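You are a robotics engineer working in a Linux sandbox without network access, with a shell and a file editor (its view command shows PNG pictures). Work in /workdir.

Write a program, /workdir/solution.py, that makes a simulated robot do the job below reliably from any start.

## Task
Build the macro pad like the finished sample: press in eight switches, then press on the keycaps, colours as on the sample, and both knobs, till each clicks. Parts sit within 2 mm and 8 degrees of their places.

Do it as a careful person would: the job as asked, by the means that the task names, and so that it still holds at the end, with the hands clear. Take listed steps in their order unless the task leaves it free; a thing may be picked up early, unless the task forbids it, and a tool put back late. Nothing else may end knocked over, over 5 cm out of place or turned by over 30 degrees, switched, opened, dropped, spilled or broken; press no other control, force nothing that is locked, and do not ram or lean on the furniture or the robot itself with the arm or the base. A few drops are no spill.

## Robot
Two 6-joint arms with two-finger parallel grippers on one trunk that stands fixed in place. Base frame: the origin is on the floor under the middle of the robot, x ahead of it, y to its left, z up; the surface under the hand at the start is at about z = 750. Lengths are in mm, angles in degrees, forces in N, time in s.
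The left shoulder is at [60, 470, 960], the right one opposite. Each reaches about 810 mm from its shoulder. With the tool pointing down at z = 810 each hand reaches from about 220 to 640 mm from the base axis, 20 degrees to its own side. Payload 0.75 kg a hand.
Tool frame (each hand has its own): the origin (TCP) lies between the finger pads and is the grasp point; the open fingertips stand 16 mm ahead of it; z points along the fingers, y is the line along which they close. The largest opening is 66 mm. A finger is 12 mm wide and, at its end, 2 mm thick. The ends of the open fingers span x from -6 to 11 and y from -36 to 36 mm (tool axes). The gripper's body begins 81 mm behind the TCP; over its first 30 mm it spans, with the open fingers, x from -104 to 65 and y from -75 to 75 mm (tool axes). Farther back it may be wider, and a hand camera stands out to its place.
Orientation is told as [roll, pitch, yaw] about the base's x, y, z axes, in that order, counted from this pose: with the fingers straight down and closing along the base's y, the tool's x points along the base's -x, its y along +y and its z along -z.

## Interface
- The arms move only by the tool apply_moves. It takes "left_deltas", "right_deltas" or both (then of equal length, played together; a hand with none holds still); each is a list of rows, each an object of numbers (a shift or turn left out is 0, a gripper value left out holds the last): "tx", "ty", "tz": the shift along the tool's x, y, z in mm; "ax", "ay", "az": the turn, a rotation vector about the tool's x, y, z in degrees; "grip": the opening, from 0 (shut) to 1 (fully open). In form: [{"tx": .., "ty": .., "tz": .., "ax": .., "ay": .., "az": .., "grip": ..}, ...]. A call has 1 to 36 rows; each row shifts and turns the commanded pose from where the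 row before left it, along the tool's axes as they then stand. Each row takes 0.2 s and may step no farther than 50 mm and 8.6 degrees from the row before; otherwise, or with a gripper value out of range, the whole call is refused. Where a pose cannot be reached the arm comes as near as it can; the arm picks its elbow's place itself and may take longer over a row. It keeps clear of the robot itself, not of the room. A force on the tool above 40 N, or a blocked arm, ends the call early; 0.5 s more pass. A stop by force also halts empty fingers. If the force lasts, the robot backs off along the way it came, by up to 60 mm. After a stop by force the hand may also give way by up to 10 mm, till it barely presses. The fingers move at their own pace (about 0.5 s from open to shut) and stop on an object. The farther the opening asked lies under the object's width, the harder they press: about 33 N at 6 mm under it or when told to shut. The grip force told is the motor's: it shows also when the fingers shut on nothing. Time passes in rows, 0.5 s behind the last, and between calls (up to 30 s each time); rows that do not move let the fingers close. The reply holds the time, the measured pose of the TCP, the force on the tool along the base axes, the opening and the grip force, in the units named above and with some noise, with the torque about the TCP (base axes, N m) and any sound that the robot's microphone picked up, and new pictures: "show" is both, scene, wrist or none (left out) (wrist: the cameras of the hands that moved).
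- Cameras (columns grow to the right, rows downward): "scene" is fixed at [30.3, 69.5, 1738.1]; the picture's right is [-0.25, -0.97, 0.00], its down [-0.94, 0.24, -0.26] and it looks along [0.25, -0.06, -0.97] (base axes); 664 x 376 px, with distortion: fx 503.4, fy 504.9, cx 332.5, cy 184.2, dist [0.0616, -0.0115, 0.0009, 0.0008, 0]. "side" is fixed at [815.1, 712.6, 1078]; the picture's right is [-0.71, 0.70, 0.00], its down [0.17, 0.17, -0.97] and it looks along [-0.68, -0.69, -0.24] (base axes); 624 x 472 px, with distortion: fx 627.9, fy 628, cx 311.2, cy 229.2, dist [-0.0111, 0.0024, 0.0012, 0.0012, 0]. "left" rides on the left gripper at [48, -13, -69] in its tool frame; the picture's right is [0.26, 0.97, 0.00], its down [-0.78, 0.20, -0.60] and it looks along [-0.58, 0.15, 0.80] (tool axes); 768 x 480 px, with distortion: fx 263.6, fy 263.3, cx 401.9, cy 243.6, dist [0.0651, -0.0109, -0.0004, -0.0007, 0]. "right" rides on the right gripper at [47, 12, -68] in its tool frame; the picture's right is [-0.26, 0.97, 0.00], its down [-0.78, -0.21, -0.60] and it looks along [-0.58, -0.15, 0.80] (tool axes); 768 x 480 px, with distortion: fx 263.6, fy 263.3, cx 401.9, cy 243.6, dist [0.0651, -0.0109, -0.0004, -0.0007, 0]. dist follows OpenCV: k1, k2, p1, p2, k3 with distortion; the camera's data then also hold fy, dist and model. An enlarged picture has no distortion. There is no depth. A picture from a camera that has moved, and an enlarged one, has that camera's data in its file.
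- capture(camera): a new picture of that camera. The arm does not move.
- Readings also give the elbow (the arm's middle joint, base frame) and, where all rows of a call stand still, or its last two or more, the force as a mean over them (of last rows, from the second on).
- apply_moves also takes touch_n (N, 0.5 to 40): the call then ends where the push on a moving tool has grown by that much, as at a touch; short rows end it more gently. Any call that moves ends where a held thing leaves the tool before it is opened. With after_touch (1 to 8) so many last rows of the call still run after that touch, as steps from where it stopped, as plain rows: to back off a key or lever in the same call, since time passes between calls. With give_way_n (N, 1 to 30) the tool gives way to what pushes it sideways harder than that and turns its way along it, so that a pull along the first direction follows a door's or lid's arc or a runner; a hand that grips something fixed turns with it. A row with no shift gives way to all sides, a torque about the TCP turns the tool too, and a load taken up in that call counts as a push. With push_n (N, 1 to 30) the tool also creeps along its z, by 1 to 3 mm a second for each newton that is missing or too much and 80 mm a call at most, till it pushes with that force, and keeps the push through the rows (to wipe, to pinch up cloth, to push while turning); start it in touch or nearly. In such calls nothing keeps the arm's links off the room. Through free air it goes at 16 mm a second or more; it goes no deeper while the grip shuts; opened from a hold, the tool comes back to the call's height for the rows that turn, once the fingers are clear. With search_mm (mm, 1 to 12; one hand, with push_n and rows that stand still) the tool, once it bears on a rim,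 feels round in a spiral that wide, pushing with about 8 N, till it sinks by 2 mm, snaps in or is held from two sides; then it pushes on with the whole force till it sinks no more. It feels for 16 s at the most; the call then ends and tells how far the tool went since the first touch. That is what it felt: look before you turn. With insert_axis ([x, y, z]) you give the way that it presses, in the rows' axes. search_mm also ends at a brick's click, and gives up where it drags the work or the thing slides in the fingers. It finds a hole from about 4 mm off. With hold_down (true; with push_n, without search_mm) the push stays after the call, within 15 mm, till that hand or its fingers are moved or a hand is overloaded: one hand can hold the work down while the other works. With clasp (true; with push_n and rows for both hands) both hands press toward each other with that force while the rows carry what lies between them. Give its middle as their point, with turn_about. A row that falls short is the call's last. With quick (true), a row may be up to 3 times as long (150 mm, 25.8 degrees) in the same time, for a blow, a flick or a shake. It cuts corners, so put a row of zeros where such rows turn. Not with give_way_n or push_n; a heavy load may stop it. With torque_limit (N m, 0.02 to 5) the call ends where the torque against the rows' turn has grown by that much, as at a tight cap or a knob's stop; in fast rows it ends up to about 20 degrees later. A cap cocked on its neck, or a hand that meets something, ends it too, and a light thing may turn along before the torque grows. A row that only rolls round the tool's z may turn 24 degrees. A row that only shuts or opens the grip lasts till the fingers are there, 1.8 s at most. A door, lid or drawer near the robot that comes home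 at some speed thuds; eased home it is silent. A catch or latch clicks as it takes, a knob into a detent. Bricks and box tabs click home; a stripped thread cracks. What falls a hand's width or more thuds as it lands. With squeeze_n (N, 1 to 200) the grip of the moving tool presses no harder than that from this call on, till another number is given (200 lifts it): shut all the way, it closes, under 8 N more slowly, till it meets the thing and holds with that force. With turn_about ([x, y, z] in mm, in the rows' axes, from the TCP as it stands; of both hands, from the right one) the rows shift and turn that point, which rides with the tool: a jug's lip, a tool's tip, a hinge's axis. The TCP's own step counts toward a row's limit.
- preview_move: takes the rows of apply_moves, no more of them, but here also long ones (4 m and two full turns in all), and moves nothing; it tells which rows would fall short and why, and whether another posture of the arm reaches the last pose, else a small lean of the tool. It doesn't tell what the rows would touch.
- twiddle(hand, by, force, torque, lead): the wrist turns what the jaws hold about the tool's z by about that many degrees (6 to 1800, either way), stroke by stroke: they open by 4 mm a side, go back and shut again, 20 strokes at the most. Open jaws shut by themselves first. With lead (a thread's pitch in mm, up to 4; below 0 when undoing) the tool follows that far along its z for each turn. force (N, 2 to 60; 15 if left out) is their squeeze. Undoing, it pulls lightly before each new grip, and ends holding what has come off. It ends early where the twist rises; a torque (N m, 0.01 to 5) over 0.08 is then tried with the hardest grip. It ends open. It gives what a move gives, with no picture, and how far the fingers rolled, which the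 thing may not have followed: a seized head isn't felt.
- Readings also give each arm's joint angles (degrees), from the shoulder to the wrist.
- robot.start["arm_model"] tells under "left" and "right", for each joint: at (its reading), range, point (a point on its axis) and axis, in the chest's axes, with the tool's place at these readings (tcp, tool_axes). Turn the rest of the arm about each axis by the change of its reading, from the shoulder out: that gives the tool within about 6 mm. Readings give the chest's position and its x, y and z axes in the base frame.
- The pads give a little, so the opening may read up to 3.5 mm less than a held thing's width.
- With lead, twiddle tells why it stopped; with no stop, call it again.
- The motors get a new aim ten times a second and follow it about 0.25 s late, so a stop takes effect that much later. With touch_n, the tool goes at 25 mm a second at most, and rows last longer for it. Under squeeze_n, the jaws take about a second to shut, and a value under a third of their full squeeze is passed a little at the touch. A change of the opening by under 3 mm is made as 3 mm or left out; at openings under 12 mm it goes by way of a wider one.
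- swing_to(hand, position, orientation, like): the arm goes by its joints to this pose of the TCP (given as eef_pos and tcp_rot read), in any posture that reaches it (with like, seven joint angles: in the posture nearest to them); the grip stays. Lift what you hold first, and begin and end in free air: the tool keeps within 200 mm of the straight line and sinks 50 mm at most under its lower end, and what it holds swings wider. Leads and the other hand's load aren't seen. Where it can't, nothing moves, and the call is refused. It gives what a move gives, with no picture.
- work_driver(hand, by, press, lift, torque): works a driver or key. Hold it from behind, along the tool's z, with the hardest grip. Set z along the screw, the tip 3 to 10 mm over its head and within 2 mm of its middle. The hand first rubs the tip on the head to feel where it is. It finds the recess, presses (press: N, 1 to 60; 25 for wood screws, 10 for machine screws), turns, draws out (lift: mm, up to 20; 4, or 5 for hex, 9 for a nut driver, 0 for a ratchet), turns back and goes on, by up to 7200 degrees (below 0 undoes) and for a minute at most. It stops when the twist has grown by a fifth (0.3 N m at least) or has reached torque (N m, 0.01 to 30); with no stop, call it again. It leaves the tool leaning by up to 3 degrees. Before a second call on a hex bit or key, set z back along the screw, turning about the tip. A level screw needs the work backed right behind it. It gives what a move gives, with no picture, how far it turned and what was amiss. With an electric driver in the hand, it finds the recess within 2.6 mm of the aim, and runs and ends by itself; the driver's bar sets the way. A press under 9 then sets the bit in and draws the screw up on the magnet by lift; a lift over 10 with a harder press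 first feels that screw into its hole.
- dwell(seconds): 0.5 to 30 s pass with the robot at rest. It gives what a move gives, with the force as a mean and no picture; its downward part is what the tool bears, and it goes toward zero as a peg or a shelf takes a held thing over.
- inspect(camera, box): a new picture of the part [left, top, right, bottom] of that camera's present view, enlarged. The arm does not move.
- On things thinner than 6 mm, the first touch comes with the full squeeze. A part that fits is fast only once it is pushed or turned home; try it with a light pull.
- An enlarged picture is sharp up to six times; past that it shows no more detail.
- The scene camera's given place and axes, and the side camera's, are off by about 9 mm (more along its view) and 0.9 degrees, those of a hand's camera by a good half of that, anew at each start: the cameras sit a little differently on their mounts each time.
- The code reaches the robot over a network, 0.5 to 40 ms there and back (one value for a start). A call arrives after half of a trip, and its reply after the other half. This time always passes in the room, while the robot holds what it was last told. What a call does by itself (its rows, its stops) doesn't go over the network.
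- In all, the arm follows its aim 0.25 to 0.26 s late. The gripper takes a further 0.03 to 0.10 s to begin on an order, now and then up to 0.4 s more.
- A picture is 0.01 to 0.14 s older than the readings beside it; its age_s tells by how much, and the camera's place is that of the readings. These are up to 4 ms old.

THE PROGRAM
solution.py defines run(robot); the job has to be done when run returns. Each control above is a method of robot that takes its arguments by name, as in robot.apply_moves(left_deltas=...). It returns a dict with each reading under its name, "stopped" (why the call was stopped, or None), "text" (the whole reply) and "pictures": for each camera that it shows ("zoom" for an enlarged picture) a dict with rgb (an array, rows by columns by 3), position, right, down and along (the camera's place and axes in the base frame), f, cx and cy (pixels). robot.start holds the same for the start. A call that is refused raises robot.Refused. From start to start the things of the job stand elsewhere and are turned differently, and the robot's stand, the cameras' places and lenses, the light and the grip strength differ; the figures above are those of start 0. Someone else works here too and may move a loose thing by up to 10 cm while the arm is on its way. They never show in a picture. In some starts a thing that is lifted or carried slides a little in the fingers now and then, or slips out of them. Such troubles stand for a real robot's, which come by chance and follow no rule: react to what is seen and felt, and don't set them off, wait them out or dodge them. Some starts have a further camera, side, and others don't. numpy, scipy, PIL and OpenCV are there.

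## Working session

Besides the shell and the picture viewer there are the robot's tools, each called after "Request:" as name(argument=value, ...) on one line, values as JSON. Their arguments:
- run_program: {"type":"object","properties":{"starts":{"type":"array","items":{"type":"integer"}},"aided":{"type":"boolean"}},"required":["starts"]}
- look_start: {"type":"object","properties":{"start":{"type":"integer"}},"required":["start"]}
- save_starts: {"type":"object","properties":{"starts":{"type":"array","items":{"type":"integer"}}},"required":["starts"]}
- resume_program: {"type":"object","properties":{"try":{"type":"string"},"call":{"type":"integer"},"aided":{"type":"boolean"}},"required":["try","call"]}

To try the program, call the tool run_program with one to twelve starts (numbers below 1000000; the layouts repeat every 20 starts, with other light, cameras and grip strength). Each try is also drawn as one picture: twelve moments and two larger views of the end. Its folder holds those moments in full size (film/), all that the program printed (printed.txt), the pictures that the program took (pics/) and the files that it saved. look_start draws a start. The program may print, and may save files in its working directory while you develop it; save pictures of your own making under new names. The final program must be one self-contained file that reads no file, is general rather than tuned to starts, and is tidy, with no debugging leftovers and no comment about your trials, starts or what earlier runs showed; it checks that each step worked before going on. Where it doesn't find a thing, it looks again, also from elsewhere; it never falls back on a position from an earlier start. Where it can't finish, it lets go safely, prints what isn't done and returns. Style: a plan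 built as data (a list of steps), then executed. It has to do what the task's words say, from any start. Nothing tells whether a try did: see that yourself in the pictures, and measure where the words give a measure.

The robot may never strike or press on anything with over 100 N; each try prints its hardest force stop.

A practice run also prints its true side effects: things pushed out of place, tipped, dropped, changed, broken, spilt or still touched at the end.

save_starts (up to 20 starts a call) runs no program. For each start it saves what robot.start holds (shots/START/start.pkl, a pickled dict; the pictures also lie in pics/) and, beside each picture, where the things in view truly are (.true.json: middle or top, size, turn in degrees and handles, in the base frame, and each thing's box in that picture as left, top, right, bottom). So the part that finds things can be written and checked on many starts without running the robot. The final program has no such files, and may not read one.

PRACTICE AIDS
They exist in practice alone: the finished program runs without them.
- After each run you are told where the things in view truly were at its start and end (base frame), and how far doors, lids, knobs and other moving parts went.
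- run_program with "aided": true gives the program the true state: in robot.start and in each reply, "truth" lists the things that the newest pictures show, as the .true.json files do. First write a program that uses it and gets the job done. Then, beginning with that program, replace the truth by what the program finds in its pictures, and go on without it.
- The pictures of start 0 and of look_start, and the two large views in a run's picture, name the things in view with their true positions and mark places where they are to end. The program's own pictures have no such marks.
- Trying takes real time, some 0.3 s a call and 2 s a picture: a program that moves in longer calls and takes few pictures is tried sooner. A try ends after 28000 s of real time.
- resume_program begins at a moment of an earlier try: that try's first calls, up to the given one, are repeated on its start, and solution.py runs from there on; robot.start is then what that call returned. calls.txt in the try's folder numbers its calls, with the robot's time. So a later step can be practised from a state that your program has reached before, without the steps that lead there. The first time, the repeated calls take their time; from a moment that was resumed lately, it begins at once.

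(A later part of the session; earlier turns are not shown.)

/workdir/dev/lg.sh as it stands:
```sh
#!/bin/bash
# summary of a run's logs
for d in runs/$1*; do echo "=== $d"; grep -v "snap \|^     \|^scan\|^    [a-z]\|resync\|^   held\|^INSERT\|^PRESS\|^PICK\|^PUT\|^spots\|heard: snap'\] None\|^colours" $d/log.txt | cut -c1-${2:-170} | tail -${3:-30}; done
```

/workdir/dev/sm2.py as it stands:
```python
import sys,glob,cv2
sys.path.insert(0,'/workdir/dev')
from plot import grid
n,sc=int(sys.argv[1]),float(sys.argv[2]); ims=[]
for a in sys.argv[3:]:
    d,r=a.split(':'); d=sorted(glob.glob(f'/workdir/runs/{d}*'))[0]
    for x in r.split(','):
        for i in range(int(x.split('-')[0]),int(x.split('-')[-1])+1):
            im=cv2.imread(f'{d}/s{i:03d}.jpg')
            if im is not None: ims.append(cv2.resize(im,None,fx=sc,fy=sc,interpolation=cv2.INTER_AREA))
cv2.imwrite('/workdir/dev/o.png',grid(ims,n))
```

Request:
run_program(starts=[81,72,74,70,56,57,58,59,60,62])

```text
start 81: the program ran to its end; ended at 1351 s after 1014 calls; force stops 0; side effects: none; picture: runs/033_start81/film.png
truly, at the start (base frame, mm): macro pad case middle [505.0, 42.0, 765.0], turned -92.0 degrees; key switch middle [609.0, 232.0, 758.0], turned -176.0 degrees; red blank keycap middle [468.0, -247.0, 755.0], turned -120.0 degrees; key switch middle [596.0, -29.0, 758.0], turned -116.0 degrees; white blank keycap middle [474.0, -292.0, 755.0], turned 139.0 degrees; key switch middle [422.0, 10.0, 758.0], turned -102.0 degrees; teal blank keycap middle [420.0, -297.0, 755.0], turned 58.0 degrees; key switch middle [332.0, 64.0, 758.0], turned -79.0 degrees; yellow blank keycap middle [414.0, 69.0, 755.0], turned -178.0 degrees; key switch middle [604.0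, 112.0, 758.0], turned -44.0 degrees; teal blank keycap middle [395.0, -191.0, 760.0], turned 143.0 degrees; key switch middle [375.0, -83.0, 763.0], turned 36.0 degrees; yellow blank keycap middle [376.0, 156.0, 755.0], turned 47.0 degrees; key switch middle [484.0, 322.0, 758.0], turned 123.0 degrees; white blank keycap middle [385.0, 7.0, 755.0], turned 132.0 degrees; key switch middle [345.0, 105.0, 758.0], turned 170.0 degrees
truly, at the end (base frame, mm): macro pad case middle [500.0, 48.0, 765.0], turned -92.0 degrees; key switch middle [473.0, 37.0, 771.0], turned 88.0 degrees; red blank keycap middle [473.0, 37.0, 779.0], turned -95.0 degrees; key switch middle [527.0, 35.0, 771.0], turned 88.0 degrees; white blank keycap middle [528.0, 73.0, 779.0], turned 177.0 degrees; key switch middle [473.0, 56.0, 771.0], turned 178.0 degrees; teal blank keycap middle [475.0, 94.0, 779.0], turned -3.0 degrees; key switch middle [474.0, 75.0, 771.0], turned -2.0 degrees; yellow blank keycap middle [474.0, 75.0, 779.0], turned 88.0 degrees; key switch middle [527.0, 54.0, 771.0], turned -92.0 degrees; teal blank keycap middle [527.0, 54.0, 779.0], turned 178.0 degrees; key switch middle [529.0, 92.0, 771.0], turned -2.0 degrees; yellow blank keycap middle [527.0, 35.0, 779.0], turned -94.0 degrees; key switch middle [475.0, 94.0, 771.0], turned -92.0 degrees; white blank keycap middle [473.0, 56.0, 779.0], turned 88.0 degrees; key switch middle [528.0, 73.0, 771.0], turned 178.0 degrees

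start 72: the program ran to its end; ended at 1104 s after 939 calls; force stops 0; side effects: none; picture: runs/033_start72/film.png
truly, at the start (base frame, mm): macro pad case middle [318.0, 114.0, 765.0], turned 40.0 degrees; key switch middle [293.0, 242.0, 758.0], turned -72.0 degrees; red blank keycap middle [424.0, 157.0, 755.0], turned -173.0 degrees; key switch middle [290.0, 345.0, 758.0], turned 13.0 degrees; white blank keycap middle [253.0, -125.0, 760.0], turned -132.0 degrees; key switch middle [447.0, 101.0, 758.0], turned 117.0 degrees; teal blank keycap middle [289.0, -80.0, 760.0], turned -13.0 degrees; key switch middle [539.0, 224.0, 758.0], turned -119.0 degrees; yellow blank keycap middle [426.0, 60.0, 755.0], turned -159.0 degrees; key switch middle [473.0, 232.0, 758.0], turned 54.0 degrees; teal blank keycap middle [339.0, -202.0, 755.0], turned 115.0 degrees; key switch middle [264.0, 409.0, 758.0], turned 70.0 degrees; yellow blank keycap middle [226.0, -221.0, 755.0], turned 79.0 degrees; key switch middle [409.0, 219.0, 758.0], turned 73.0 degrees; white blank keycap middle [331.0, -87.0, 759.0], turned -87.0 degrees; key switch middle [307.0, 417.0, 758.0], turned -140.0 degrees
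truly, at the end (base frame, mm): macro pad case middle [316.0, 118.0, 765.0], turned 39.0 degrees; key switch middle [293.0, 134.0, 771.0], turned -51.0 degrees; red blank keycap middle [342.0, 104.0, 779.0], turned -140.0 degrees; key switch middle [308.0, 146.0, 771.0], turned 39.0 degrees; white blank keycap middle [327.0, 92.0, 779.0], turned 131.0 degrees; key switch middle [298.0, 68.0, 771.0], turned 130.0 degrees; teal blank keycap middle [293.0, 134.0, 779.0], turned -49.0 degrees; key switch middle [313.0, 80.0, 771.0], turned -141.0 degrees; yellow blank keycap middle [313.0, 80.0, 779.0], turned -139.0 degrees; key switch middle [342.0, 104.0, 771.0], turned 39.0 degrees; teal blank keycap middle [298.0, 68.0, 779.0], turned 39.0 degrees; key switch middle [278.0, 122.0, 771.0], turned 39.0 degrees; yellow blank keycap middle [308.0, 146.0, 779.0], turned 130.0 degrees; key switch middle [327.0, 92.0, 771.0], turned 129.0 degrees; white blank keycap middle [278.0, 122.0, 779.0], turned -50.0 degrees; key switch middle [264.0, 110.0, 771.0], turned -140.0 degrees

start 74: the program ran to its end; ended at 1030 s after 827 calls; force stops 0; side effects: none; picture: runs/033_start74/film.png
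truly, at the start (base frame, mm): macro pad case middle [417.0, 91.0, 765.0], turned -90.0 degrees; key switch middle [482.0, 187.0, 758.0], turned -102.0 degrees; red blank keycap middle [318.0, -115.0, 759.0], turned -57.0 degrees; key switch middle [313.0, 208.0, 758.0], turned -106.0 degrees; white blank keycap middle [275.0, 51.0, 755.0], turned -49.0 degrees; key switch middle [309.0, 303.0, 758.0], turned 58.0 degrees; teal blank keycap middle [363.0, -198.0, 755.0], turned -52.0 degrees; key switch middle [256.0, 239.0, 758.0], turned 58.0 degrees; yellow blank keycap middle [228.0, -70.0, 760.0], turned 17.0 degrees; key switch middle [474.0, 293.0, 758.0], turned -106.0 degrees; teal blank keycap middle [311.0, -225.0, 760.0], turned -108.0 degrees; key switch middle [305.0, 369.0, 758.0], turned 130.0 degrees; yellow blank keycap middle [277.0, -82.0, 760.0], turned 98.0 degrees; key switch middle [315.0, 146.0, 758.0], turned 18.0 degrees; white blank keycap middle [317.0, -9.0, 755.0], turned 133.0 degrees; key switch middle [559.0, 147.0, 759.0], turned -44.0 degrees
truly, at the end (base frame, mm): macro pad case middle [414.0, 97.0, 765.0], turned -88.0 degrees; key switch middle [387.0, 123.0, 771.0], turned -88.0 degrees; red blank keycap middle [440.0, 143.0, 779.0], turned 91.0 degrees; key switch middle [440.0, 143.0, 771.0], turned -178.0 degrees; white blank keycap middle [441.0, 124.0, 779.0], turned 0.0 degrees; key switch middle [441.0, 105.0, 771.0], turned 92.0 degrees; teal blank keycap middle [386.0, 142.0, 779.0], turned -179.0 degrees; key switch middle [388.0, 85.0, 771.0], turned 92.0 degrees; yellow blank keycap middle [387.0, 123.0, 779.0], turned 92.0 degrees; key switch middle [387.0, 104.0, 771.0], turned -178.0 degrees; teal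 blank keycap middle [441.0, 105.0, 779.0], turned 91.0 degrees; key switch middle [441.0, 124.0, 771.0], turned -178.0 degrees; yellow blank keycap middle [442.0, 86.0, 779.0], turned 91.0 degrees; key switch middle [386.0, 142.0, 771.0], turned 92.0 degrees; white blank keycap middle [387.0, 104.0, 779.0], turned -178.0 degrees; key switch middle [442.0, 86.0, 771.0], turned -178.0 degrees

start 70: the program ran to its end; ended at 977 s after 768 calls; force stops 0; side effects: none; picture: runs/033_start70/film.png
truly, at the start (base frame, mm): macro pad case middle [379.0, 10.0, 765.0], turned 10.0 degrees; key switch middle [536.0, 117.0, 758.0], turned 157.0 degrees; red blank keycap middle [352.0, -236.0, 755.0], turned -4.0 degrees; key switch middle [230.0, 20.0, 758.0], turned 46.0 degrees; white blank keycap middle [302.0, -305.0, 755.0], turned 166.0 degrees; key switch middle [295.0, -88.0, 763.0], turned -137.0 degrees; teal blank keycap middle [346.0, -291.0, 755.0], turned 16.0 degrees; key switch middle [475.0, 192.0, 758.0], turned 108.0 degrees; yellow blank keycap middle [245.0, -200.0, 760.0], turned 112.0 degrees; key switch middle [296.0, 208.0, 758.0], turned 81.0 degrees; teal blank keycap middle [240.0, -43.0, 755.0], turned -26.0 degrees; key switch middle [471.0, 131.0, 758.0], turned -37.0 degrees; yellow blank keycap middle [287.0, -256.0, 760.0], turned 171.0 degrees; key switch middle [276.0, 14.0, 758.0], turned 46.0 degrees; white blank keycap middle [249.0, 88.0, 755.0], turned 130.0 degrees; key switch middle [316.0, 105.0, 758.0], turned -167.0 degrees
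truly, at the end (base frame, mm): macro pad case middle [380.0, 6.0, 765.0], turned 8.0 degrees; key switch middle [389.0, 35.0, 771.0], turned -172.0 degrees; red blank keycap middle [396.0, -18.0, 779.0], turned -81.0 degrees; key switch middle [377.0, -21.0, 771.0], turned -82.0 degrees; white blank keycap middle [377.0, -21.0, 779.0], turned 98.0 degrees; key switch middle [340.0, -27.0, 771.0], turned -172.0 degrees; teal blank keycap middle [340.0, -27.0, 779.0], turned 98.0 degrees; key switch middle [332.0, 27.0, 771.0], turned 98.0 degrees; yellow blank keycap middle [389.0, 35.0, 779.0], turned -84.0 degrees; key switch middle [370.0, 32.0, 771.0], turned 8.0 degrees; teal blank keycap middle [370.0, 32.0, 779.0], turned 9.0 degrees; key switch middle [396.0, -18.0, 771.0], turned 8.0 degrees; yellow blank keycap middle [359.0, -24.0, 779.0], turned -173.0 degrees; key switch middle [359.0, -24.0, 771.0], turned 9.0 degrees; white blank keycap middle [351.0, 30.0, 779.0], turned 99.0 degrees; key switch middle [351.0, 30.0, 771.0], turned -172.0 degrees

start 56: the program ran to its end; ended at 927 s after 768 calls; force stops 0; side effects: none; picture: runs/033_start56/film.png
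truly, at the start (base frame, mm): macro pad case middle [435.0, 153.0, 765.0], turned -87.0 degrees; key switch middle [290.0, 282.0, 758.0], turned 155.0 degrees; red blank keycap middle [415.0, -173.0, 755.0], turned -151.0 degrees; key switch middle [536.0, 336.0, 758.0], turned -92.0 degrees; white blank keycap middle [293.0, 186.0, 755.0], turned -120.0 degrees; key switch middle [274.0, 423.0, 758.0], turned 32.0 degrees; teal blank keycap middle [338.0, -84.0, 760.0], turned 83.0 degrees; key switch middle [273.0, 481.0, 758.0], turned -158.0 degrees; yellow blank keycap middle [394.0, 264.0, 755.0], turned 29.0 degrees; key switch middle [348.0, 236.0, 758.0], turned -157.0 degrees; teal blank keycap middle [407.0, -132.0, 755.0], turned -145.0 degrees; key switch middle [356.0, 465.0, 758.0], turned 13.0 degrees; yellow blank keycap middle [332.0, 121.0, 755.0], turned 100.0 degrees; key switch middle [480.0, 349.0, 758.0], turned -173.0 degrees; white blank keycap middle [332.0, 301.0, 755.0], turned -140.0 degrees; key switch middle [513.0, 146.0, 758.0], turned -145.0 degrees
truly, at the end (base frame, mm): macro pad case middle [431.0, 158.0, 765.0], turned -87.0 degrees; key switch middle [457.0, 185.0, 771.0], turned 93.0 degrees; red blank keycap middle [456.0, 204.0, 779.0], turned 2.0 degrees; key switch middle [404.0, 163.0, 771.0], turned -177.0 degrees; white blank keycap middle [457.0, 185.0, 779.0], turned -88.0 degrees; key switch middle [456.0, 204.0, 771.0], turned 92.0 degrees; teal blank keycap middle [458.0, 166.0, 779.0], turned 93.0 degrees; key switch middle [458.0, 166.0, 771.0], turned -87.0 degrees; yellow blank keycap middle [403.0, 182.0, 779.0], turned 93.0 degrees; key switch middle [402.0, 201.0, 771.0], turned -87.0 degrees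; teal blank keycap middle [402.0, 201.0, 779.0], turned -88.0 degrees; key switch middle [403.0, 182.0, 771.0], turned 2.0 degrees; yellow blank keycap middle [459.0, 147.0, 779.0], turned -177.0 degrees; key switch middle [405.0, 144.0, 771.0], turned 92.0 degrees; white blank keycap middle [404.0, 163.0, 779.0], turned -87.0 degrees; key switch middle [459.0, 147.0, 771.0], turned -88.0 degrees

start 57: the program ran to its end; ended at 1148 s after 947 calls; force stops 0; side effects: none; picture: runs/033_start57/film.png
truly, at the start (base frame, mm): macro pad case middle [495.0, 80.0, 765.0], turned -90.0 degrees; key switch middle [579.0, 317.0, 758.0], turned -129.0 degrees; red blank keycap middle [363.0, -262.0, 755.0], turned -49.0 degrees; key switch middle [332.0, 285.0, 758.0], turned -38.0 degrees; white blank keycap middle [409.0, -268.0, 755.0], turned -9.0 degrees; key switch middle [567.0, 86.0, 758.0], turned -173.0 degrees; teal blank keycap middle [416.0, 46.0, 755.0], turned 54.0 degrees; key switch middle [402.0, 263.0, 758.0], turned 12.0 degrees; yellow blank keycap middle [411.0, 104.0, 755.0], turned 36.0 degrees; key switch middle [387.0, 359.0, 758.0], turned 23.0 degrees; teal blank keycap middle [347.0, 48.0, 755.0], turned -169.0 degrees; key switch middle [376.0, 192.0, 758.0], turned -102.0 degrees; yellow blank keycap middle [348.0, -128.0, 760.0], turned 41.0 degrees; key switch middle [352.0, 13.0, 758.0], turned -7.0 degrees; white blank keycap middle [341.0, 89.0, 755.0], turned 180.0 degrees; key switch middle [509.0, 410.0, 758.0], turned -24.0 degrees
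truly, at the end (base frame, mm): macro pad case middle [491.0, 83.0, 765.0], turned -90.0 degrees; key switch middle [464.0, 109.0, 771.0], turned -90.0 degrees; red blank keycap middle [464.0, 70.0, 779.0], turned 0.0 degrees; key switch middle [518.0, 90.0, 771.0], turned 0.0 degrees; white blank keycap middle [518.0, 109.0, 779.0], turned 91.0 degrees; key switch middle [518.0, 71.0, 771.0], turned 90.0 degrees; teal blank keycap middle [518.0, 90.0, 779.0], turned 91.0 degrees; key switch middle [464.0, 89.0, 771.0], turned 90.0 degrees; yellow blank keycap middle [464.0, 109.0, 779.0], turned 91.0 degrees; key switch middle [518.0, 109.0, 771.0], turned 90.0 degrees; teal blank keycap middle [464.0, 128.0, 779.0], turned -89.0 degrees; key switch middle [518.0, 128.0, 771.0], turned -90.0 degrees; yellow blank keycap middle [518.0, 71.0, 779.0], turned 90.0 degrees; key switch middle [464.0, 128.0, 771.0], turned 1.0 degrees; white blank keycap middle [464.0, 89.0, 779.0], turned -179.0 degrees; key switch middle [464.0, 70.0, 771.0], turned -90.0 degrees

start 58: the program ran to its end; ended at 969 s after 806 calls; force stops 0; side effects: none; picture: runs/033_start58/film.png
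truly, at the start (base frame, mm): macro pad case middle [396.0, 164.0, 765.0], turned -92.0 degrees; key switch middle [412.0, 437.0, 758.0], turned -137.0 degrees; red blank keycap middle [239.0, -197.0, 755.0], turned 123.0 degrees; key switch middle [497.0, 38.0, 758.0], turned 146.0 degrees; white blank keycap middle [307.0, -93.0, 760.0], turned 93.0 degrees; key switch middle [263.0, 233.0, 758.0], turned -176.0 degrees; teal blank keycap middle [349.0, -207.0, 755.0], turned -27.0 degrees; key switch middle [248.0, 397.0, 758.0], turned 170.0 degrees; yellow blank keycap middle [274.0, -46.0, 760.0], turned -54.0 degrees; key switch middle [557.0, 328.0, 758.0], turned -124.0 degrees; teal blank keycap middle [300.0, 65.0, 755.0], turned 39.0 degrees; key switch middle [226.0, 61.0, 758.0], turned -137.0 degrees; yellow blank keycap middle [380.0, -155.0, 755.0], turned 60.0 degrees; key switch middle [461.0, 327.0, 758.0], turned 92.0 degrees; white blank keycap middle [338.0, -148.0, 758.0], turned -110.0 degrees; key switch middle [350.0, 510.0, 758.0], turned 60.0 degrees
truly, at the end (base frame, mm): macro pad case middle [395.0, 165.0, 765.0], turned -91.0 degrees; key switch middle [369.0, 192.0, 771.0], turned -91.0 degrees; red blank keycap middle [423.0, 209.0, 779.0], turned 179.0 degrees; key switch middle [422.0, 152.0, 771.0], turned 88.0 degrees; white blank keycap middle [368.0, 173.0, 779.0], turned 89.0 degrees; key switch middle [368.0, 153.0, 771.0], turned 178.0 degrees; teal blank keycap middle [422.0, 171.0, 779.0], turned -1.0 degrees; key switch middle [423.0, 190.0, 771.0], turned 179.0 degrees; yellow blank keycap middle [369.0, 192.0, 779.0], turned -1.0 degrees; key switch middle [369.0, 211.0, 771.0], turned -91.0 degrees; teal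 blank keycap middle [369.0, 211.0, 779.0], turned 89.0 degrees; key switch middle [422.0, 171.0, 771.0], turned -91.0 degrees; yellow blank keycap middle [422.0, 152.0, 779.0], turned 89.0 degrees; key switch middle [368.0, 173.0, 771.0], turned 179.0 degrees; white blank keycap middle [423.0, 190.0, 779.0], turned 180.0 degrees; key switch middle [423.0, 209.0, 771.0], turned 89.0 degrees

start 59: the program ran to its end; ended at 1001 s after 807 calls; force stops 0; side effects: none; picture: runs/033_start59/film.png
truly, at the start (base frame, mm): macro pad case middle [396.0, 119.0, 765.0], turned 90.0 degrees; key switch middle [531.0, 359.0, 758.0], turned -11.0 degrees; red blank keycap middle [381.0, -83.0, 759.0], turned -91.0 degrees; key switch middle [295.0, 283.0, 758.0], turned 4.0 degrees; white blank keycap middle [305.0, 194.0, 755.0], turned 4.0 degrees; key switch middle [364.0, 244.0, 758.0], turned -125.0 degrees; teal blank keycap middle [424.0, -199.0, 755.0], turned -151.0 degrees; key switch middle [590.0, 264.0, 758.0], turned 54.0 degrees; yellow blank keycap middle [501.0, 5.0, 755.0], turned 61.0 degrees; key switch middle [538.0, 312.0, 758.0], turned -180.0 degrees; teal blank keycap middle [432.0, -249.0, 755.0], turned 64.0 degrees; key switch middle [395.0, 404.0, 758.0], turned -86.0 degrees; yellow blank keycap middle [335.0, -277.0, 755.0], turned -11.0 degrees; key switch middle [355.0, 20.0, 758.0], turned 68.0 degrees; white blank keycap middle [283.0, 63.0, 755.0], turned -54.0 degrees; key switch middle [399.0, 0.0, 758.0], turned -148.0 degrees
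truly, at the end (base frame, mm): macro pad case middle [393.0, 122.0, 765.0], turned 89.0 degrees; key switch middle [420.0, 77.0, 771.0], turned 0.0 degrees; red blank keycap middle [366.0, 77.0, 779.0], turned -1.0 degrees; key switch middle [366.0, 96.0, 771.0], turned -91.0 degrees; white blank keycap middle [366.0, 96.0, 779.0], turned -90.0 degrees; key switch middle [366.0, 77.0, 771.0], turned -91.0 degrees; teal blank keycap middle [366.0, 116.0, 779.0], turned 0.0 degrees; key switch middle [366.0, 116.0, 771.0], turned 0.0 degrees; yellow blank keycap middle [366.0, 135.0, 779.0], turned 89.0 degrees; key switch middle [420.0, 134.0, 771.0], turned 89.0 degrees; teal blank keycap middle [420.0, 77.0, 779.0], turned -180.0 degrees; key switch middle [420.0, 96.0, 771.0], turned -91.0 degrees; yellow blank keycap middle [420.0, 96.0, 779.0], turned 180.0 degrees; key switch middle [420.0, 115.0, 771.0], turned 89.0 degrees; white blank keycap middle [420.0, 115.0, 779.0], turned 0.0 degrees; key switch middle [366.0, 135.0, 771.0], turned 180.0 degrees

start 60: the program ran to its end; ended at 934 s after 776 calls; force stops 0; side effects: none; picture: runs/033_start60/film.png
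truly, at the start (base frame, mm): macro pad case middle [411.0, 113.0, 765.0], turned -81.0 degrees; key switch middle [257.0, 90.0, 758.0], turned 14.0 degrees; red blank keycap middle [359.0, -159.0, 755.0], turned 97.0 degrees; key switch middle [248.0, 283.0, 758.0], turned -62.0 degrees; white blank keycap middle [293.0, -94.0, 760.0], turned -177.0 degrees; key switch middle [467.0, 324.0, 758.0], turned 106.0 degrees; teal blank keycap middle [286.0, -225.0, 755.0], turned 29.0 degrees; key switch middle [494.0, 133.0, 758.0], turned 38.0 degrees; yellow blank keycap middle [290.0, 239.0, 755.0], turned 11.0 degrees; key switch middle [441.0, 219.0, 758.0], turned 11.0 degrees; teal blank keycap middle [260.0, 46.0, 755.0], turned 174.0 degrees; key switch middle [310.0, 357.0, 758.0], turned 115.0 degrees; yellow blank keycap middle [351.0, -203.0, 755.0], turned -147.0 degrees; key switch middle [256.0, 432.0, 758.0], turned 20.0 degrees; white blank keycap middle [357.0, 214.0, 755.0], turned -72.0 degrees; key switch middle [226.0, 379.0, 758.0], turned 21.0 degrees
truly, at the end (base frame, mm): macro pad case middle [408.0, 118.0, 765.0], turned -80.0 degrees; key switch middle [377.0, 139.0, 771.0], turned 100.0 degrees; red blank keycap middle [427.0, 167.0, 779.0], turned -80.0 degrees; key switch middle [430.0, 148.0, 771.0], turned 11.0 degrees; white blank keycap middle [430.0, 148.0, 779.0], turned -169.0 degrees; key switch middle [383.0, 102.0, 771.0], turned 9.0 degrees; teal blank keycap middle [433.0, 129.0, 779.0], turned -170.0 degrees; key switch middle [436.0, 111.0, 771.0], turned 9.0 degrees; yellow blank keycap middle [377.0, 139.0, 779.0], turned -81.0 degrees; key switch middle [380.0, 120.0, 771.0], turned -81.0 degrees; teal blank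 keycap middle [374.0, 158.0, 779.0], turned 100.0 degrees; key switch middle [374.0, 158.0, 771.0], turned 100.0 degrees; yellow blank keycap middle [436.0, 111.0, 779.0], turned 10.0 degrees; key switch middle [427.0, 167.0, 771.0], turned 9.0 degrees; white blank keycap middle [380.0, 120.0, 779.0], turned -170.0 degrees; key switch middle [433.0, 129.0, 771.0], turned 99.0 degrees

start 62: the program ran to its end; ended at 901 s after 750 calls; force stops 0; side effects: none; picture: runs/033_start62/film.png
truly, at the start (base frame, mm): macro pad case middle [398.0, 114.0, 765.0], turned -82.0 degrees; key switch middle [271.0, 119.0, 758.0], turned -91.0 degrees; red blank keycap middle [337.0, -198.0, 755.0], turned 46.0 degrees; key switch middle [485.0, 413.0, 758.0], turned 2.0 degrees; white blank keycap middle [298.0, 72.0, 755.0], turned -103.0 degrees; key switch middle [443.0, 420.0, 758.0], turned -126.0 degrees; teal blank keycap middle [262.0, -86.0, 760.0], turned 162.0 degrees; key switch middle [329.0, 460.0, 758.0], turned 166.0 degrees; yellow blank keycap middle [473.0, 252.0, 755.0], turned -42.0 degrees; key switch middle [310.0, 166.0, 758.0], turned 15.0 degrees; teal blank keycap middle [379.0, -137.0, 755.0], turned -136.0 degrees; key switch middle [231.0, 93.0, 758.0], turned 130.0 degrees; yellow blank keycap middle [236.0, 256.0, 755.0], turned -21.0 degrees; key switch middle [241.0, 159.0, 758.0], turned -90.0 degrees; white blank keycap middle [242.0, 0.0, 760.0], turned 120.0 degrees; key switch middle [502.0, 362.0, 758.0], turned 25.0 degrees
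truly, at the end (base frame, mm): macro pad case middle [395.0, 118.0, 765.0], turned -82.0 degrees; key switch middle [370.0, 102.0, 771.0], turned 8.0 degrees; red blank keycap middle [370.0, 102.0, 779.0], turned -171.0 degrees; key switch middle [418.0, 148.0, 771.0], turned -82.0 degrees; white blank keycap middle [367.0, 121.0, 779.0], turned -82.0 degrees; key switch middle [416.0, 166.0, 771.0], turned -82.0 degrees; teal blank keycap middle [362.0, 159.0, 779.0], turned -171.0 degrees; key switch middle [365.0, 140.0, 771.0], turned -172.0 degrees; yellow blank keycap middle [365.0, 140.0, 779.0], turned 8.0 degrees; key switch middle [362.0, 159.0, 771.0], turned 98.0 degrees; teal blank keycap middle [421.0, 129.0, 779.0], turned 98.0 degrees; key switch middle [423.0, 110.0, 771.0], turned -172.0 degrees; yellow blank keycap middle [423.0, 110.0, 779.0], turned -81.0 degrees; key switch middle [367.0, 121.0, 771.0], turned 8.0 degrees; white blank keycap middle [418.0, 148.0, 779.0], turned -172.0 degrees; key switch middle [421.0, 129.0, 771.0], turned 98.0 degrees
```

```bash
cd /workdir && rm -rf dev/src_033 && cp -r src dev/src_033; dev/lg.sh 033 150 60 | grep -v "^calibrated\|^pads\|FOUND PAD\|^RECOVER"; grep -h sank runs/033*/log.txt | awk '{s+=$2; ss+=$2*$2; n++; c+=$4; if($2<-1.5)l++; if($2>0.75)h++} END{print n, s/n, sqrt(ss/n-(s/n)^2), c/n, l, h}'
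```

```text
=== runs/033_start56
search done t 120.9 lacking []
The macro pad is built.
END t 926.7 calls 768 clicks 18
=== runs/033_start57
calibrate the hands: the left hand's pictures don't agree with each other
calibrate the hands: the left hand's pictures don't agree with each other
search done t 172.7 lacking []
press home switch 3: the part doesn't sit in switch 3
press home switch 7: the switch isn't seen between the fingers
press home switch 7: the switch isn't where it was seen
The macro pad is built.
END t 1148.1 calls 947 clicks 18
=== runs/033_start58
search done t 109.9 lacking []
press home switch 6: the switch isn't where it was seen
The macro pad is built.
END t 968.7 calls 806 clicks 18
=== runs/033_start59
search done t 103.7 lacking []
The macro pad is built.
END t 1001.4 calls 807 clicks 18
=== runs/033_start60
search done t 106.1 lacking []
press home switch 3: the switch isn't where it was seen
   !! 886.8 [] stopped in row 6 (left hand): the held thing left the tool; the commanded pose is now the measured one [246. 162. 769.]
press home knob 2: the left hand was stopped in row 6 (left hand): the held thing left the tool; the commanded pose is now the measured one
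The macro pad is built.
END t 934.1 calls 776 clicks 18
=== runs/033_start62
search done t 107.9 lacking []
press home switch 8: the switch isn't where it was seen
The macro pad is built.
END t 901.5 calls 750 clicks 18
=== runs/033_start70
search done t 132.1 lacking []
The macro pad is built.
END t 976.6 calls 768 clicks 18
=== runs/033_start72
search done t 117.9 lacking []
press home cap 5: the fingers don't get down around the cap
The macro pad is built.
END t 1103.6 calls 939 clicks 18
=== runs/033_start74
search done t 147.5 lacking []
The macro pad is built.
END t 1029.5 calls 827 clicks 18
=== runs/033_start81
search done t 202.5 lacking []
press home switch 3: the switch isn't seen between the fingers
press home switch 6: the switch isn't where it was seen
The macro pad is built.
END t 1351.0 calls 1014 clicks 18
270 -0.185074 0.863601 2.87778 20 6
```

```bash
cd /workdir && sed -n 1,42p runs/033_start57/log.txt | cut -c1-200; grep -h "^calibrated" runs/033*/log.txt | cut -c1-140; sed -n 130,205p src/40_chain.py
```

```text
   resync right 0.0 travel
   resync left 2.9 travel
  snap 1 cal case 0.76 v1.00 [495.3  71.4 765.9] yaw -90 tilt 2 misfit 0.1
  snap 2 cal sample 0.65 v1.00 [490.6 -97.9 766.3] yaw -90 tilt 0 misfit 0.3
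  snap 3 cal sample 0.44 v0.93 [493.4 -99.1 763.5] yaw -89 tilt 1 misfit 4.6
  snap 4 cal case 0.66 v0.86 [491.   78.2 769.5] yaw -90 tilt 1 misfit 5.4
  snap 5 cal case 0.48 v0.95 [491.   74.7 770.1] yaw -90 tilt 0 misfit 7.5
  snap 6 cal case 0.77 v0.88 [489.2  76.4 767.7] yaw -90 tilt 0 misfit 8.3
  snap 7 cal case 0.75 v0.86 [488.7  77.6 768.6] yaw -90 tilt 1 misfit 8.6
  snap 8 cal fingers 0.89 v1.00 [465.6  73.9 874.6] yaw -132 tilt 170 misfit 8.7
calibrate the hands: the left hand's pictures don't agree with each other
RECOVER t 19.9 call 21 [(array([466.,  74., 875.]), 19.8), (array([ 269., -470., 1003.]), 66.0)]
  snap 9 cal case 0.61 v1.00 [492.   67.5 766.6] yaw -90 tilt 2 misfit 0.1
  snap 10 cal sample 0.66 v1.00 [493.2 -97.6 766.1] yaw -90 tilt 1 misfit 0.8
  snap 11 cal sample 0.58 v0.93 [ 489.9 -100.5  765. ] yaw -92 tilt 0 misfit 1.5
  snap 12 cal case 0.68 v0.86 [487.5  76.6 767.8] yaw -90 tilt 0 misfit 1.6
  snap 13 cal case 0.50 v0.94 [487.7  75.9 769.4] yaw -90 tilt 0 misfit 1.9
  snap 14 cal case 0.78 v0.88 [485.9  78.4 765.6] yaw -90 tilt 1 misfit 7.3
  snap 15 cal case 0.75 v0.86 [487.7  77.6 768.4] yaw -90 tilt 1 misfit 9.6
  snap 16 cal fingers 0.83 v1.00 [471.7  66.2 876. ] yaw -132 tilt 172 misfit 10.4
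calibrate the hands: the left hand's pictures don't agree with each other
RECOVER t 52.5 call 55 [(array([472.,  66., 876.]), 19.8), (array([ 269., -470., 1003.]), 66.0)]
   resync left 55.5 travel
  snap 17 cal case 0.62 v0.99 [492.3  67.9 766.2] yaw -90 tilt 2 misfit 0.1
  snap 18 cal sample 0.66 v1.00 [493.1 -97.5 766.1] yaw -90 tilt 1 misfit 0.9
  snap 19 cal sample 0.58 v0.92 [489.4 -99.6 765.4] yaw -92 tilt 0 misfit 1.2
  snap 20 cal case 0.68 v0.85 [487.1  76.  767.8] yaw -90 tilt 0 misfit 1.2
  snap 21 cal case 0.49 v0.95 [487.5  75.3 769.4] yaw -90 tilt 0 misfit 2.1
  snap 22 cal case 0.78 v0.90 [488.1  77.  767.7] yaw -90 tilt 0 misfit 2.1
  snap 23 cal case 0.74 v0.85 [487.6  77.1 767.7] yaw -90 tilt 1 misfit 2.3
  snap 24 cal fingers 0.82 v1.00 [463.4  72.8 872.2] yaw -132 tilt 170 misfit 2.3
calibrated left t 85.8 n 8 misfit 2.3 [-0.   -0.27  0.15  0.74  1.72 -0.11  0.56  4.79 -0.16 -0.21 -0.12  0.27]
  snap 25 cal case 0.75 v0.97 [497.   86.1 766.8] yaw -88 tilt 2 misfit 0.1
  snap 26 cal sample 0.66 v1.00 [511.8 -88.5 767.4] yaw -88 tilt 2 misfit 0.6
  snap 27 cal case 0.72 v0.98 [487.3  83.6 768.2] yaw -88 tilt 1 misfit 0.7
  snap 28 cal sample 0.68 v0.93 [497.9 -91.8 768.6] yaw -90 tilt 1 misfit 1.7
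  snap 29 cal sample 0.63 v0.98 [499.2 -94.6 767.8] yaw -90 tilt 1 misfit 2.4
  snap 30 cal sample 0.72 v0.98 [499.3 -94.6 768.8] yaw -90 tilt 0 misfit 2.5
  snap 31 cal sample 0.74 v0.93 [499.6 -94.2 768.1] yaw -90 tilt 0 misfit 2.6
  snap 32 cal fingers 0.80 v1.00 [ 502.4 -118.4  873.7] yaw 131 tilt 170 misfit 2.8
calibrated right t 105.1 n 8 misfit 2.8 [-0.    0.18 -0.54  0.74  1.43  2.32 -3.   -0.01 -1.14  0.24 -0.   -0.03]
pads {'case': '[489.7  79.6 768. ] yaw -90 tilt 0', 'sample': '[497.6 -96.2 768. ] yaw -90 tilt 0'} frame [2.16 1.92 0.   0.   0.   0.08]
calibrated left t 19.9 n 8 misfit 2.2 [-0.    0.22 -0.33 -3.98 -2.05 -1.53  2.06  5.7   4.82  0.07  0.2   0.1 ]
calibrated right t 39.7 n 8 misfit 2.6 [ 0.    0.16 -0.24 -1.58 -1.15  0.96 -0.16  5.56  3.3   0.54  0.04  0.45]
calibrated left t 85.8 n 8 misfit 2.3 [-0.   -0.27  0.15  0.74  1.72 -0.11  0.56  4.79 -0.16 -0.21 -0.12  0.27]
calibrated right t 105.1 n 8 misfit 2.8 [-0.    0.18 -0.54  0.74  1.43  2.32 -3.   -0.01 -1.14  0.24 -0.   -0.03]
calibrated left t 18.5 n 8 misfit 1.9 [-0.   -0.26  0.12  0.63  0.09 -0.09 -0.74 -2.02 -1.62 -0.33  0.33  0.19]
calibrated right t 37.9 n 8 misfit 2.4 [-0.    0.14  0.15 -1.65  0.42  1.28 -1.17 -1.97  1.6  -0.17 -0.    0.82]
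calibrated left t 22.4 n 8 misfit 2.2 [-0.   -0.24  0.12  1.65 -1.79  0.12 -1.26  0.53 -0.23  0.48  0.06  0.41]
calibrated right t 43.2 n 8 misfit 3.6 [  0.01  -0.18  -0.12  -0.75   0.67  -2.46   1.36   0.42 -13.1    0.51  -0.29  -0.26]
calibrated left t 20.6 n 8 misfit 1.8 [ 0.   -0.16  0.27 -3.44  1.43  0.74  1.42  2.33 -1.51 -0.12  0.14  0.  ]
calibrated right t 41.2 n 8 misfit 3.1 [-0.02 -0.02  0.16 -3.33 -0.76 -5.    1.75  0.37  3.89 -0.36 -0.37 -0.31]
calibrated left t 20.0 n 8 misfit 1.5 [-0.   -0.06  0.07 -2.13  1.03 -0.62  3.68  3.    2.66 -0.2   0.15 -0.23]
calibrated right t 40.5 n 8 misfit 2.7 [-0.01  0.25  0.04 -4.5  -1.56 -0.35 -0.71  3.17 -2.2  -0.04  0.16  0.39]
calibrated left t 29.6 n 8 misfit 2.1 [-0.    0.03 -0.27  0.47 -0.53 -2.99 -2.71 -1.47  0.5   0.13  0.51  0.33]
calibrated right t 49.6 n 8 misfit 2.6 [-0.01  0.19 -0.07  1.49  0.17 -0.22  3.76  2.78 -1.99  0.21 -0.34 -0.1 ]
calibrated left t 27.9 n 8 misfit 2.4 [ 0.01  0.13 -0.35 -0.11 -1.38 -4.16 -1.37 -0.7  -3.42  0.09  0.28  0.37]
calibrated right t 50.1 n 8 misfit 2.9 [-0.   -0.1   0.19 -3.36 -0.7   1.96 -0.81 -2.23 -5.84  0.27 -0.01 -0.09]
calibrated left t 20.2 n 8 misfit 1.7 [-0.    0.01 -0.31 -2.73 -1.71  0.91  4.42  3.5   2.62 -0.25  0.39 -0.19]
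calibrated right t 39.4 n 8 misfit 2.9 [-0.01  0.13 -0.53 -2.11 -0.51  1.69  2.08  3.46  2.41  0.26 -0.3  -0.24]
calibrated left t 22.2 n 8 misfit 2.8 [ 0.02 -0.14 -0.03 -1.86 -0.01  0.16  1.91 -0.76  4.53  0.85  0.13 -0.33]
calibrated right t 41.4 n 8 misfit 2.5 [ 0.01 -0.15 -0.1  -0.7  -2.64  2.89  2.16  0.84  2.61 -0.11 -0.02  0.53]
    def sensitivity(self, q, at):
        """How a point that is fixed to the camera moves with each of the errors."""
        T, axes, points = self.forward(q + self.errors[:6])
        foot = self.foot
        return np.c_[twists(axes @ foot[:3, :3].T, apply(foot, points), at),
                     free_motions(foot @ T @ self.true_mount, at), free_motions(self.frame @ pose(self.shoulder), at)]

    def stretch(self, T):
        """How far the wrist is from the shoulder if the tool is at T."""
        return norm(apply(inv(self.foot) @ T @ inv(self.tool_at), self.points[4]) - self.shoulder)

    def heading(self, point):
        """The direction from the shoulder to a point, seen from above."""
        return float(np.degrees(np.arctan2(point[1] - self.shoulder[1], point[0] - self.shoulder[0])))

    def posture(self, T):
        """The elbow-up angles that truly bring the tool to T, well within the joints' ranges; else None."""
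        if not NEAREST < self.stretch(T) < FARTHEST:
            return None
        q = self.at.copy()
        swing = wrap(self.heading(T[:3, 3]) - self.heading(self.tool_at[:3, 3]))
        q[0] += swing * self.axes[0, 2]
        q[5] += wrap(yaw_of(T) - yaw_of(self.tool_at) - swing) * self.axes[5, 2]
        q = self.angles_for(T, q)
        if q is None:
            return None
        q[5] = wrap(q[5])
        return q if self.leeway(q) > 1 and q[4] > 20 else None

    def reframe(self, change):
        """Tell all places in a frame that is shifted and turned a little."""
        self.frame = change @ self.frame
        for mark in {s.mark for s in self.sightings if s.mark}:
            mark.pose = change @ mark.pose

    def learn(self, q, view, shape, fit, mark):
        """Take in one more sighting of a mark or of the fingers, and adjust the errors and the marks to all."""
        back = inv(view.camera)
        spread = 3 * turn_covariance(back[:3, :3], fit.spread) + SIGHTING_NOISE
        self.sightings.append(Sighting(q, back @ fit.pose, shape.centre, spread, mark))
        if len(self.sightings) > 45:
            del self.sightings[12]
        for _ in range(3 if len(self.sightings) < 12 else 1):
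            self.misfit = self.adjust()

    def adjust(self):
        """One step of least squares; returns by how many standard deviations the worst sighting was off."""
        marks = list(dict.fromkeys(s.mark for s in self.sightings if s.mark))
        count = len(DOUBT)
        H = np.diag(np.r_[1 / DOUBT ** 2, np.full(3 * len(marks), 1e-6)])
        pull, worst = -H[:, :count] @ self.errors, 0.0
        for s in self.sightings:
            tool = self.tool(s.q)
            camera = tool @ self.true_mount
            seen = camera @ s.pose @ pose(s.centre)
            J = np.zeros((6, len(H)))
            J[:, :count] = self.sensitivity(s.q, seen[:3, 3])
            if s.mark:
                J[[0, 1, 5], count + 3 * marks.index(s.mark) + np.arange(3)] = -1
            else:
                J[:, :6] = J[:, 12:] = 0
            miss = gap(seen, (s.mark.pose if s.mark else tool) @ pose(s.centre))
            weight = np.linalg.inv(turn_covariance(camera[:3, :3], s.spread))
            worst = max(worst, miss @ weight @ miss)
            if len(self.sightings) > 4 and s.mark:
                weight /= 1 + miss @ weight @ miss / 20
            H += J.T @ weight @ J
            pull += J.T @ weight @ miss
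        step = np.linalg.solve(H, pull)
        self.errors += step[:count]
        self.spread = np.linalg.inv(H)[:count, :count]
        for mark, (x, y, yaw) in zip(marks, step[count:].reshape(-1, 3)):
            mark.pose = moved(mark.pose, np.array([x, y, 0, 0, 0, yaw]))
        return np.sqrt(worst)
```

View /workdir/runs/033_start57/film.png

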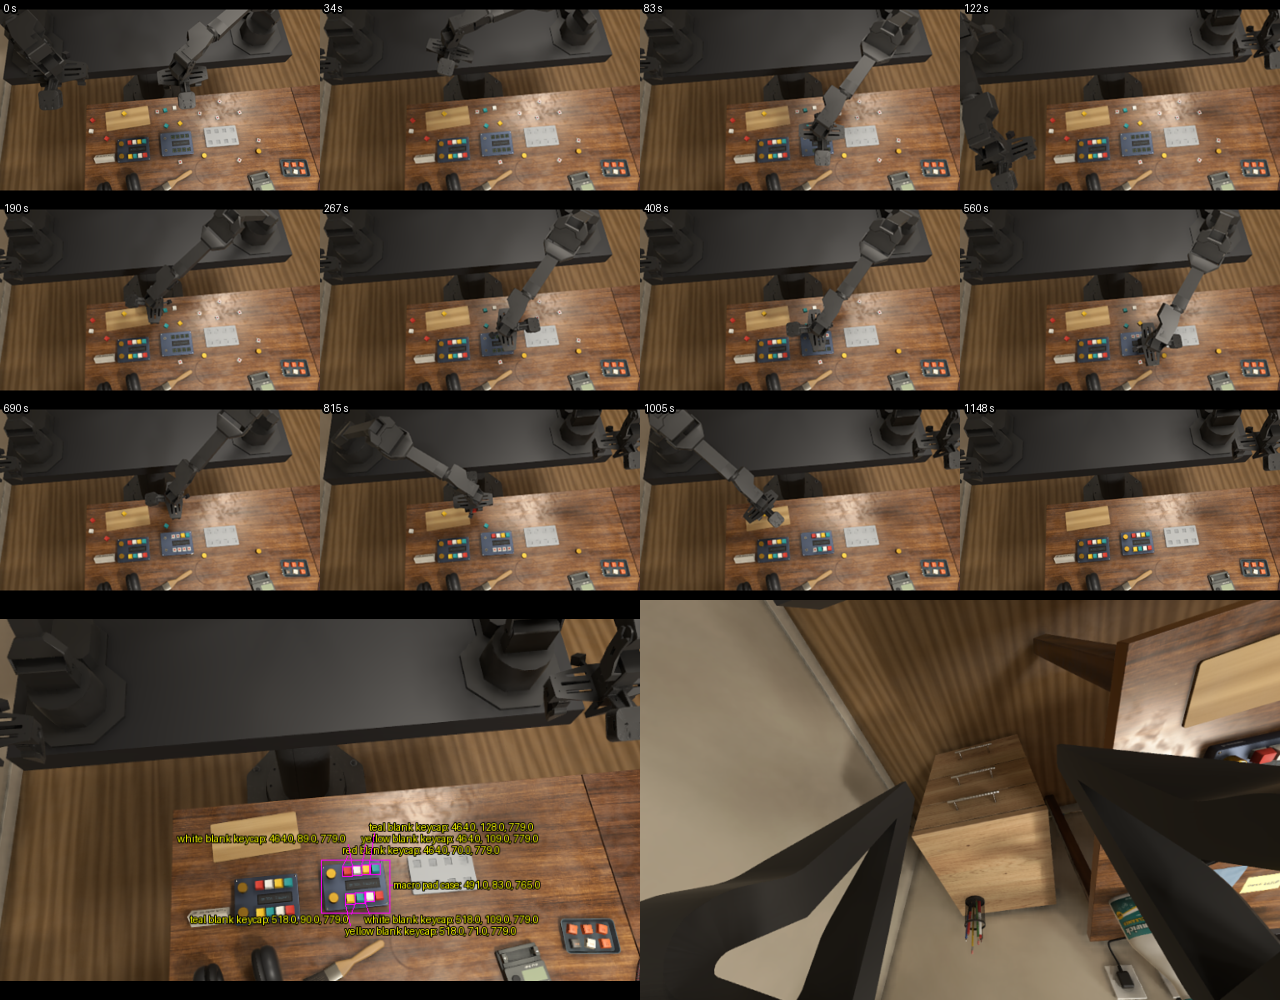

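```bash
cd /workdir && python3 dev/sm2.py 3 0.7 033_start57:3,11,5,14,22,15; sed -n 1,172p src/30_fit.py
```

```text
# ---------------------------------------------------------------- fitting shapes to pictures

CONTRAST = np.array([[0, 0, 0], [0.58, 0.58, 0.58], [-0.58, -0.58, -0.58], [0.82, -0.41, -0.41], [-0.71, 0, 0.71]])


class View:
    """An undistorted picture together with the believed pose of its camera."""

    def __init__(self, picture, camera):
        self.rgb = picture["rgb"]
        self.f = picture["f"]
        self.centre = np.array([picture["cx"], picture["cy"]])
        self.camera = camera
        self.soft = cv2.GaussianBlur(np.sqrt(self.rgb.astype(np.float32) + 6), (0, 0), 0.8)

    def reduced(self, point, scale):
        """The same view with no more than so many pixels per mm at a point."""
        share = scale / self.scale(point)
        if share > 0.9:
            return self
        rgb = cv2.resize(self.rgb, None, fx=share, fy=share, interpolation=cv2.INTER_AREA)
        cx, cy = (self.centre + 0.5) * share - 0.5
        return View({"rgb": rgb, "f": self.f * share, "cx": cx, "cy": cy}, self.camera)

    @property
    def eye(self):
        return self.camera[:3, 3]

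    def project(self, points):
        p = apply(inv(self.camera), points)
        return p[..., :2] / np.maximum(p[..., 2:], 1.0) * self.f + self.centre

    def rays(self, pixels):
        flat = (np.asarray(pixels, float) - self.centre) / self.f
        return np.concatenate([flat, np.ones_like(flat[..., :1])], -1) @ self.camera[:3, :3].T

    def on_level(self, pixels, z):
        """Where the pixels' rays meet the height z."""
        rays = self.rays(pixels)
        return self.eye + rays * (z - self.eye[2]) / np.minimum(rays[..., 2:], -1e-3)

    def inside(self, pixels, margin=2):
        size = np.array(self.rgb.shape[1::-1])
        return np.all((pixels > margin) & (pixels < size - 1 - margin), axis=-1)

    def scale(self, point):
        """Pixels per mm at a point."""
        return self.f / max(apply(inv(self.camera), point)[2], 1.0)

    def read(self, pixels, image=None):
        pixels = pixels.astype(np.float32)
        image = self.soft if image is None else image
        return cv2.remap(image, pixels[..., 0], pixels[..., 1], cv2.INTER_LINEAR, borderMode=cv2.BORDER_REPLICATE)

    def covered(self, points, blockers, margin=0.6):
        """Which points lie behind one of the (shape, pose) pairs."""
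        hidden = np.zeros(len(points), bool)
        for shape, T in blockers:
            back = inv(T)
            hidden |= shape.hides(apply(back, points), apply(back, self.eye), margin)
        return hidden


class Edges:
    """The picture's edge strength across each visible edge sample of a shape at a pose."""

    def __init__(self, view, shape, T, reach, blockers=()):
        rows = shape.samples(T, view.eye)
        self.total = len(rows)
        points = apply(T, rows[:, :3])
        pixels = view.project(points)
        keep = view.inside(pixels, 3) & ~view.covered(points, blockers)
        self.rows, self.points, self.pixels = rows[keep], points[keep], pixels[keep]
        self.view, self.reach = view, int(np.ceil(reach))
        if len(self.rows) < 8:
            raise Lost(f"too little of the {shape.name} is in view")
        tangent = unit(view.project(self.points + 0.1 * self.rows[:, 3:6] @ T[:3, :3].T) - self.pixels)
        self.normal = np.c_[-tangent[:, 1], tangent[:, 0]]
        across = np.arange(-self.reach - 2, self.reach + 3)
        line = self.pixels[:, None] + across[:, None] * self.normal[:, None]
        profile = sum(view.read(line + k * tangent[:, None]) for k in (-1.5, 0, 1.5)) / 3
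        step = profile[:, :-2] - profile[:, 2:]
        kind = self.rows[:, 6].astype(int)
        signed = np.maximum(np.einsum("nsc,nc->ns", step, CONTRAST[kind]), 0)
        self.strength = np.where((kind == ANY)[:, None], np.linalg.norm(step, axis=2), signed)
        self.strength *= view.inside(line[:, 1:-1], 0)

    def jacobian(self, points, pivot):
        """Pixels across each edge per mm and per degree (about the pivot) of the shape's motion."""
        axes = self.view.camera[:3, :3]
        p = (points - self.view.eye) @ axes
        pull = np.c_[self.normal, -(self.normal * p[:, :2]).sum(1) / p[:, 2]] * self.view.f / p[:, 2:]
        pull = pull @ axes.T
        return np.c_[pull, np.radians(np.cross(points - pivot, pull))]

    def peaks(self, count=4, floor=0.3):
        """Offsets and strengths of the strongest edges across each sample."""
        a, b, c = self.strength[:, :-2], self.strength[:, 1:-1], self.strength[:, 2:]
        height = np.where((b >= a) & (b > c) & (b > floor), b, 0)
        offset = np.arange(-self.reach, self.reach + 1) + 0.5 * (a - c) / np.minimum(a - 2 * b + c, -1e-6)
        best = np.argsort(-height, axis=1)[:, :count]
        return np.take_along_axis(offset, best, 1), np.take_along_axis(height, best, 1)

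    def votes(self, offsets, blur):
        """How well edges are met if the samples move by these offsets (one row of them for each guess)."""
        place, height = self.peaks(6)
        grid = np.arange(-self.reach - 1, self.reach + 2)
        near = np.exp(-0.5 * ((grid[:, None] - place[:, None]) / blur) ** 2)
        merit = (near * (height / (height + 1.0))[:, None]).max(2)
        merit[:, [0, -1]] = 0
        index = np.clip(np.rint(offsets).astype(int) + self.reach + 1, 0, len(grid) - 1)
        return merit[np.arange(len(merit)), index].mean(-1)


@dataclass
class Fit:
    pose: np.ndarray
    score: float  # share of the visible edge samples that lie on an edge of the picture
    visible: float  # share of the edge samples that nothing else hides
    spread: np.ndarray  # covariance of shift and turn about the shape's centre


def information(shift, turn, axes=np.eye(3)):
    """Inverse covariance of a pose, from its standard deviations along the given axes."""
    result = np.zeros((6, 6))
    result[:3, :3] = axes @ np.diag(1 / (np.ones(3) * shift) ** 2) @ axes.T
    result[3:, 3:] = axes @ np.diag(1 / (np.ones(3) * turn) ** 2) @ axes.T
    return result


def refine(view, shape, T, prior, info, blockers=(), reaches=(6, 3, 2)):
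    """Pull the shape onto the picture's edges, held near the prior pose by the information matrix."""
    middle = pose(shape.centre)
    for reach in reaches:
        seen = Edges(view, shape, T, reach + 1, blockers)
        place, height = seen.peaks()
        merit = height / (height + 0.7)
        index = np.arange(len(place))
        for width in np.geomspace(0.7 * reach, max(0.3 * reach, 0.7), 4):
            points = apply(T, seen.rows[:, :3])
            miss = place - ((view.project(points) - seen.pixels) * seen.normal).sum(1)[:, None]
            weight = merit / (1 + (miss / width) ** 2) ** 2
            pick = weight.argmax(1)
            miss, weight = miss[index, pick], weight[index, pick]
            J = seen.jacobian(points, apply(T, shape.centre))
            noise = max(width, 0.8) ** 2
            H = J.T @ (J * weight[:, None]) / noise + info
            pull = J.T @ (weight * miss) / noise + info @ gap(T @ middle, prior @ middle)
            T = moved(T @ middle, np.linalg.solve(H, pull)) @ inv(middle)
    hit = (merit[index, pick] > 0) * np.exp(-0.5 * (miss / 0.8) ** 2) * np.sqrt(merit[index, pick])
    return Fit(T, float(hit.mean()), len(hit) / seen.total, np.linalg.inv(H))


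def locate(view, shape, guess, info, blockers=(), reach=4.0, tries=3, prior=None):
    """Search up to reach mm around the guess, then refine the best few places."""
    pivot = apply(guess, shape.centre)
    scale = view.scale(pivot)
    span = max(reach * scale, 3.0)
    seen = Edges(view, shape, guess, 1.42 * span, blockers)
    pitch = max(1.0, span / 14)
    steps = np.arange(-np.ceil(span / pitch), np.ceil(span / pitch) + 1) * pitch
    shifts = np.stack(np.meshgrid(steps, steps), -1)
    score = seen.votes(shifts @ seen.normal.T, max(1.5, pitch)).astype(np.float32)
    tops = np.argwhere(score == cv2.dilate(score, np.ones((3, 3))))
    tops = sorted(tops, key=lambda ij: -score[tuple(ij)])[:tries]
    fits = []
    for ij in tops:
        start = shifted(guess, view.camera[:3, :2] @ shifts[tuple(ij)] / scale)
        fits.append(refine(view, shape, start, guess if prior is None else prior, info, blockers))
    return max(fits, key=lambda fit: fit.score)
```

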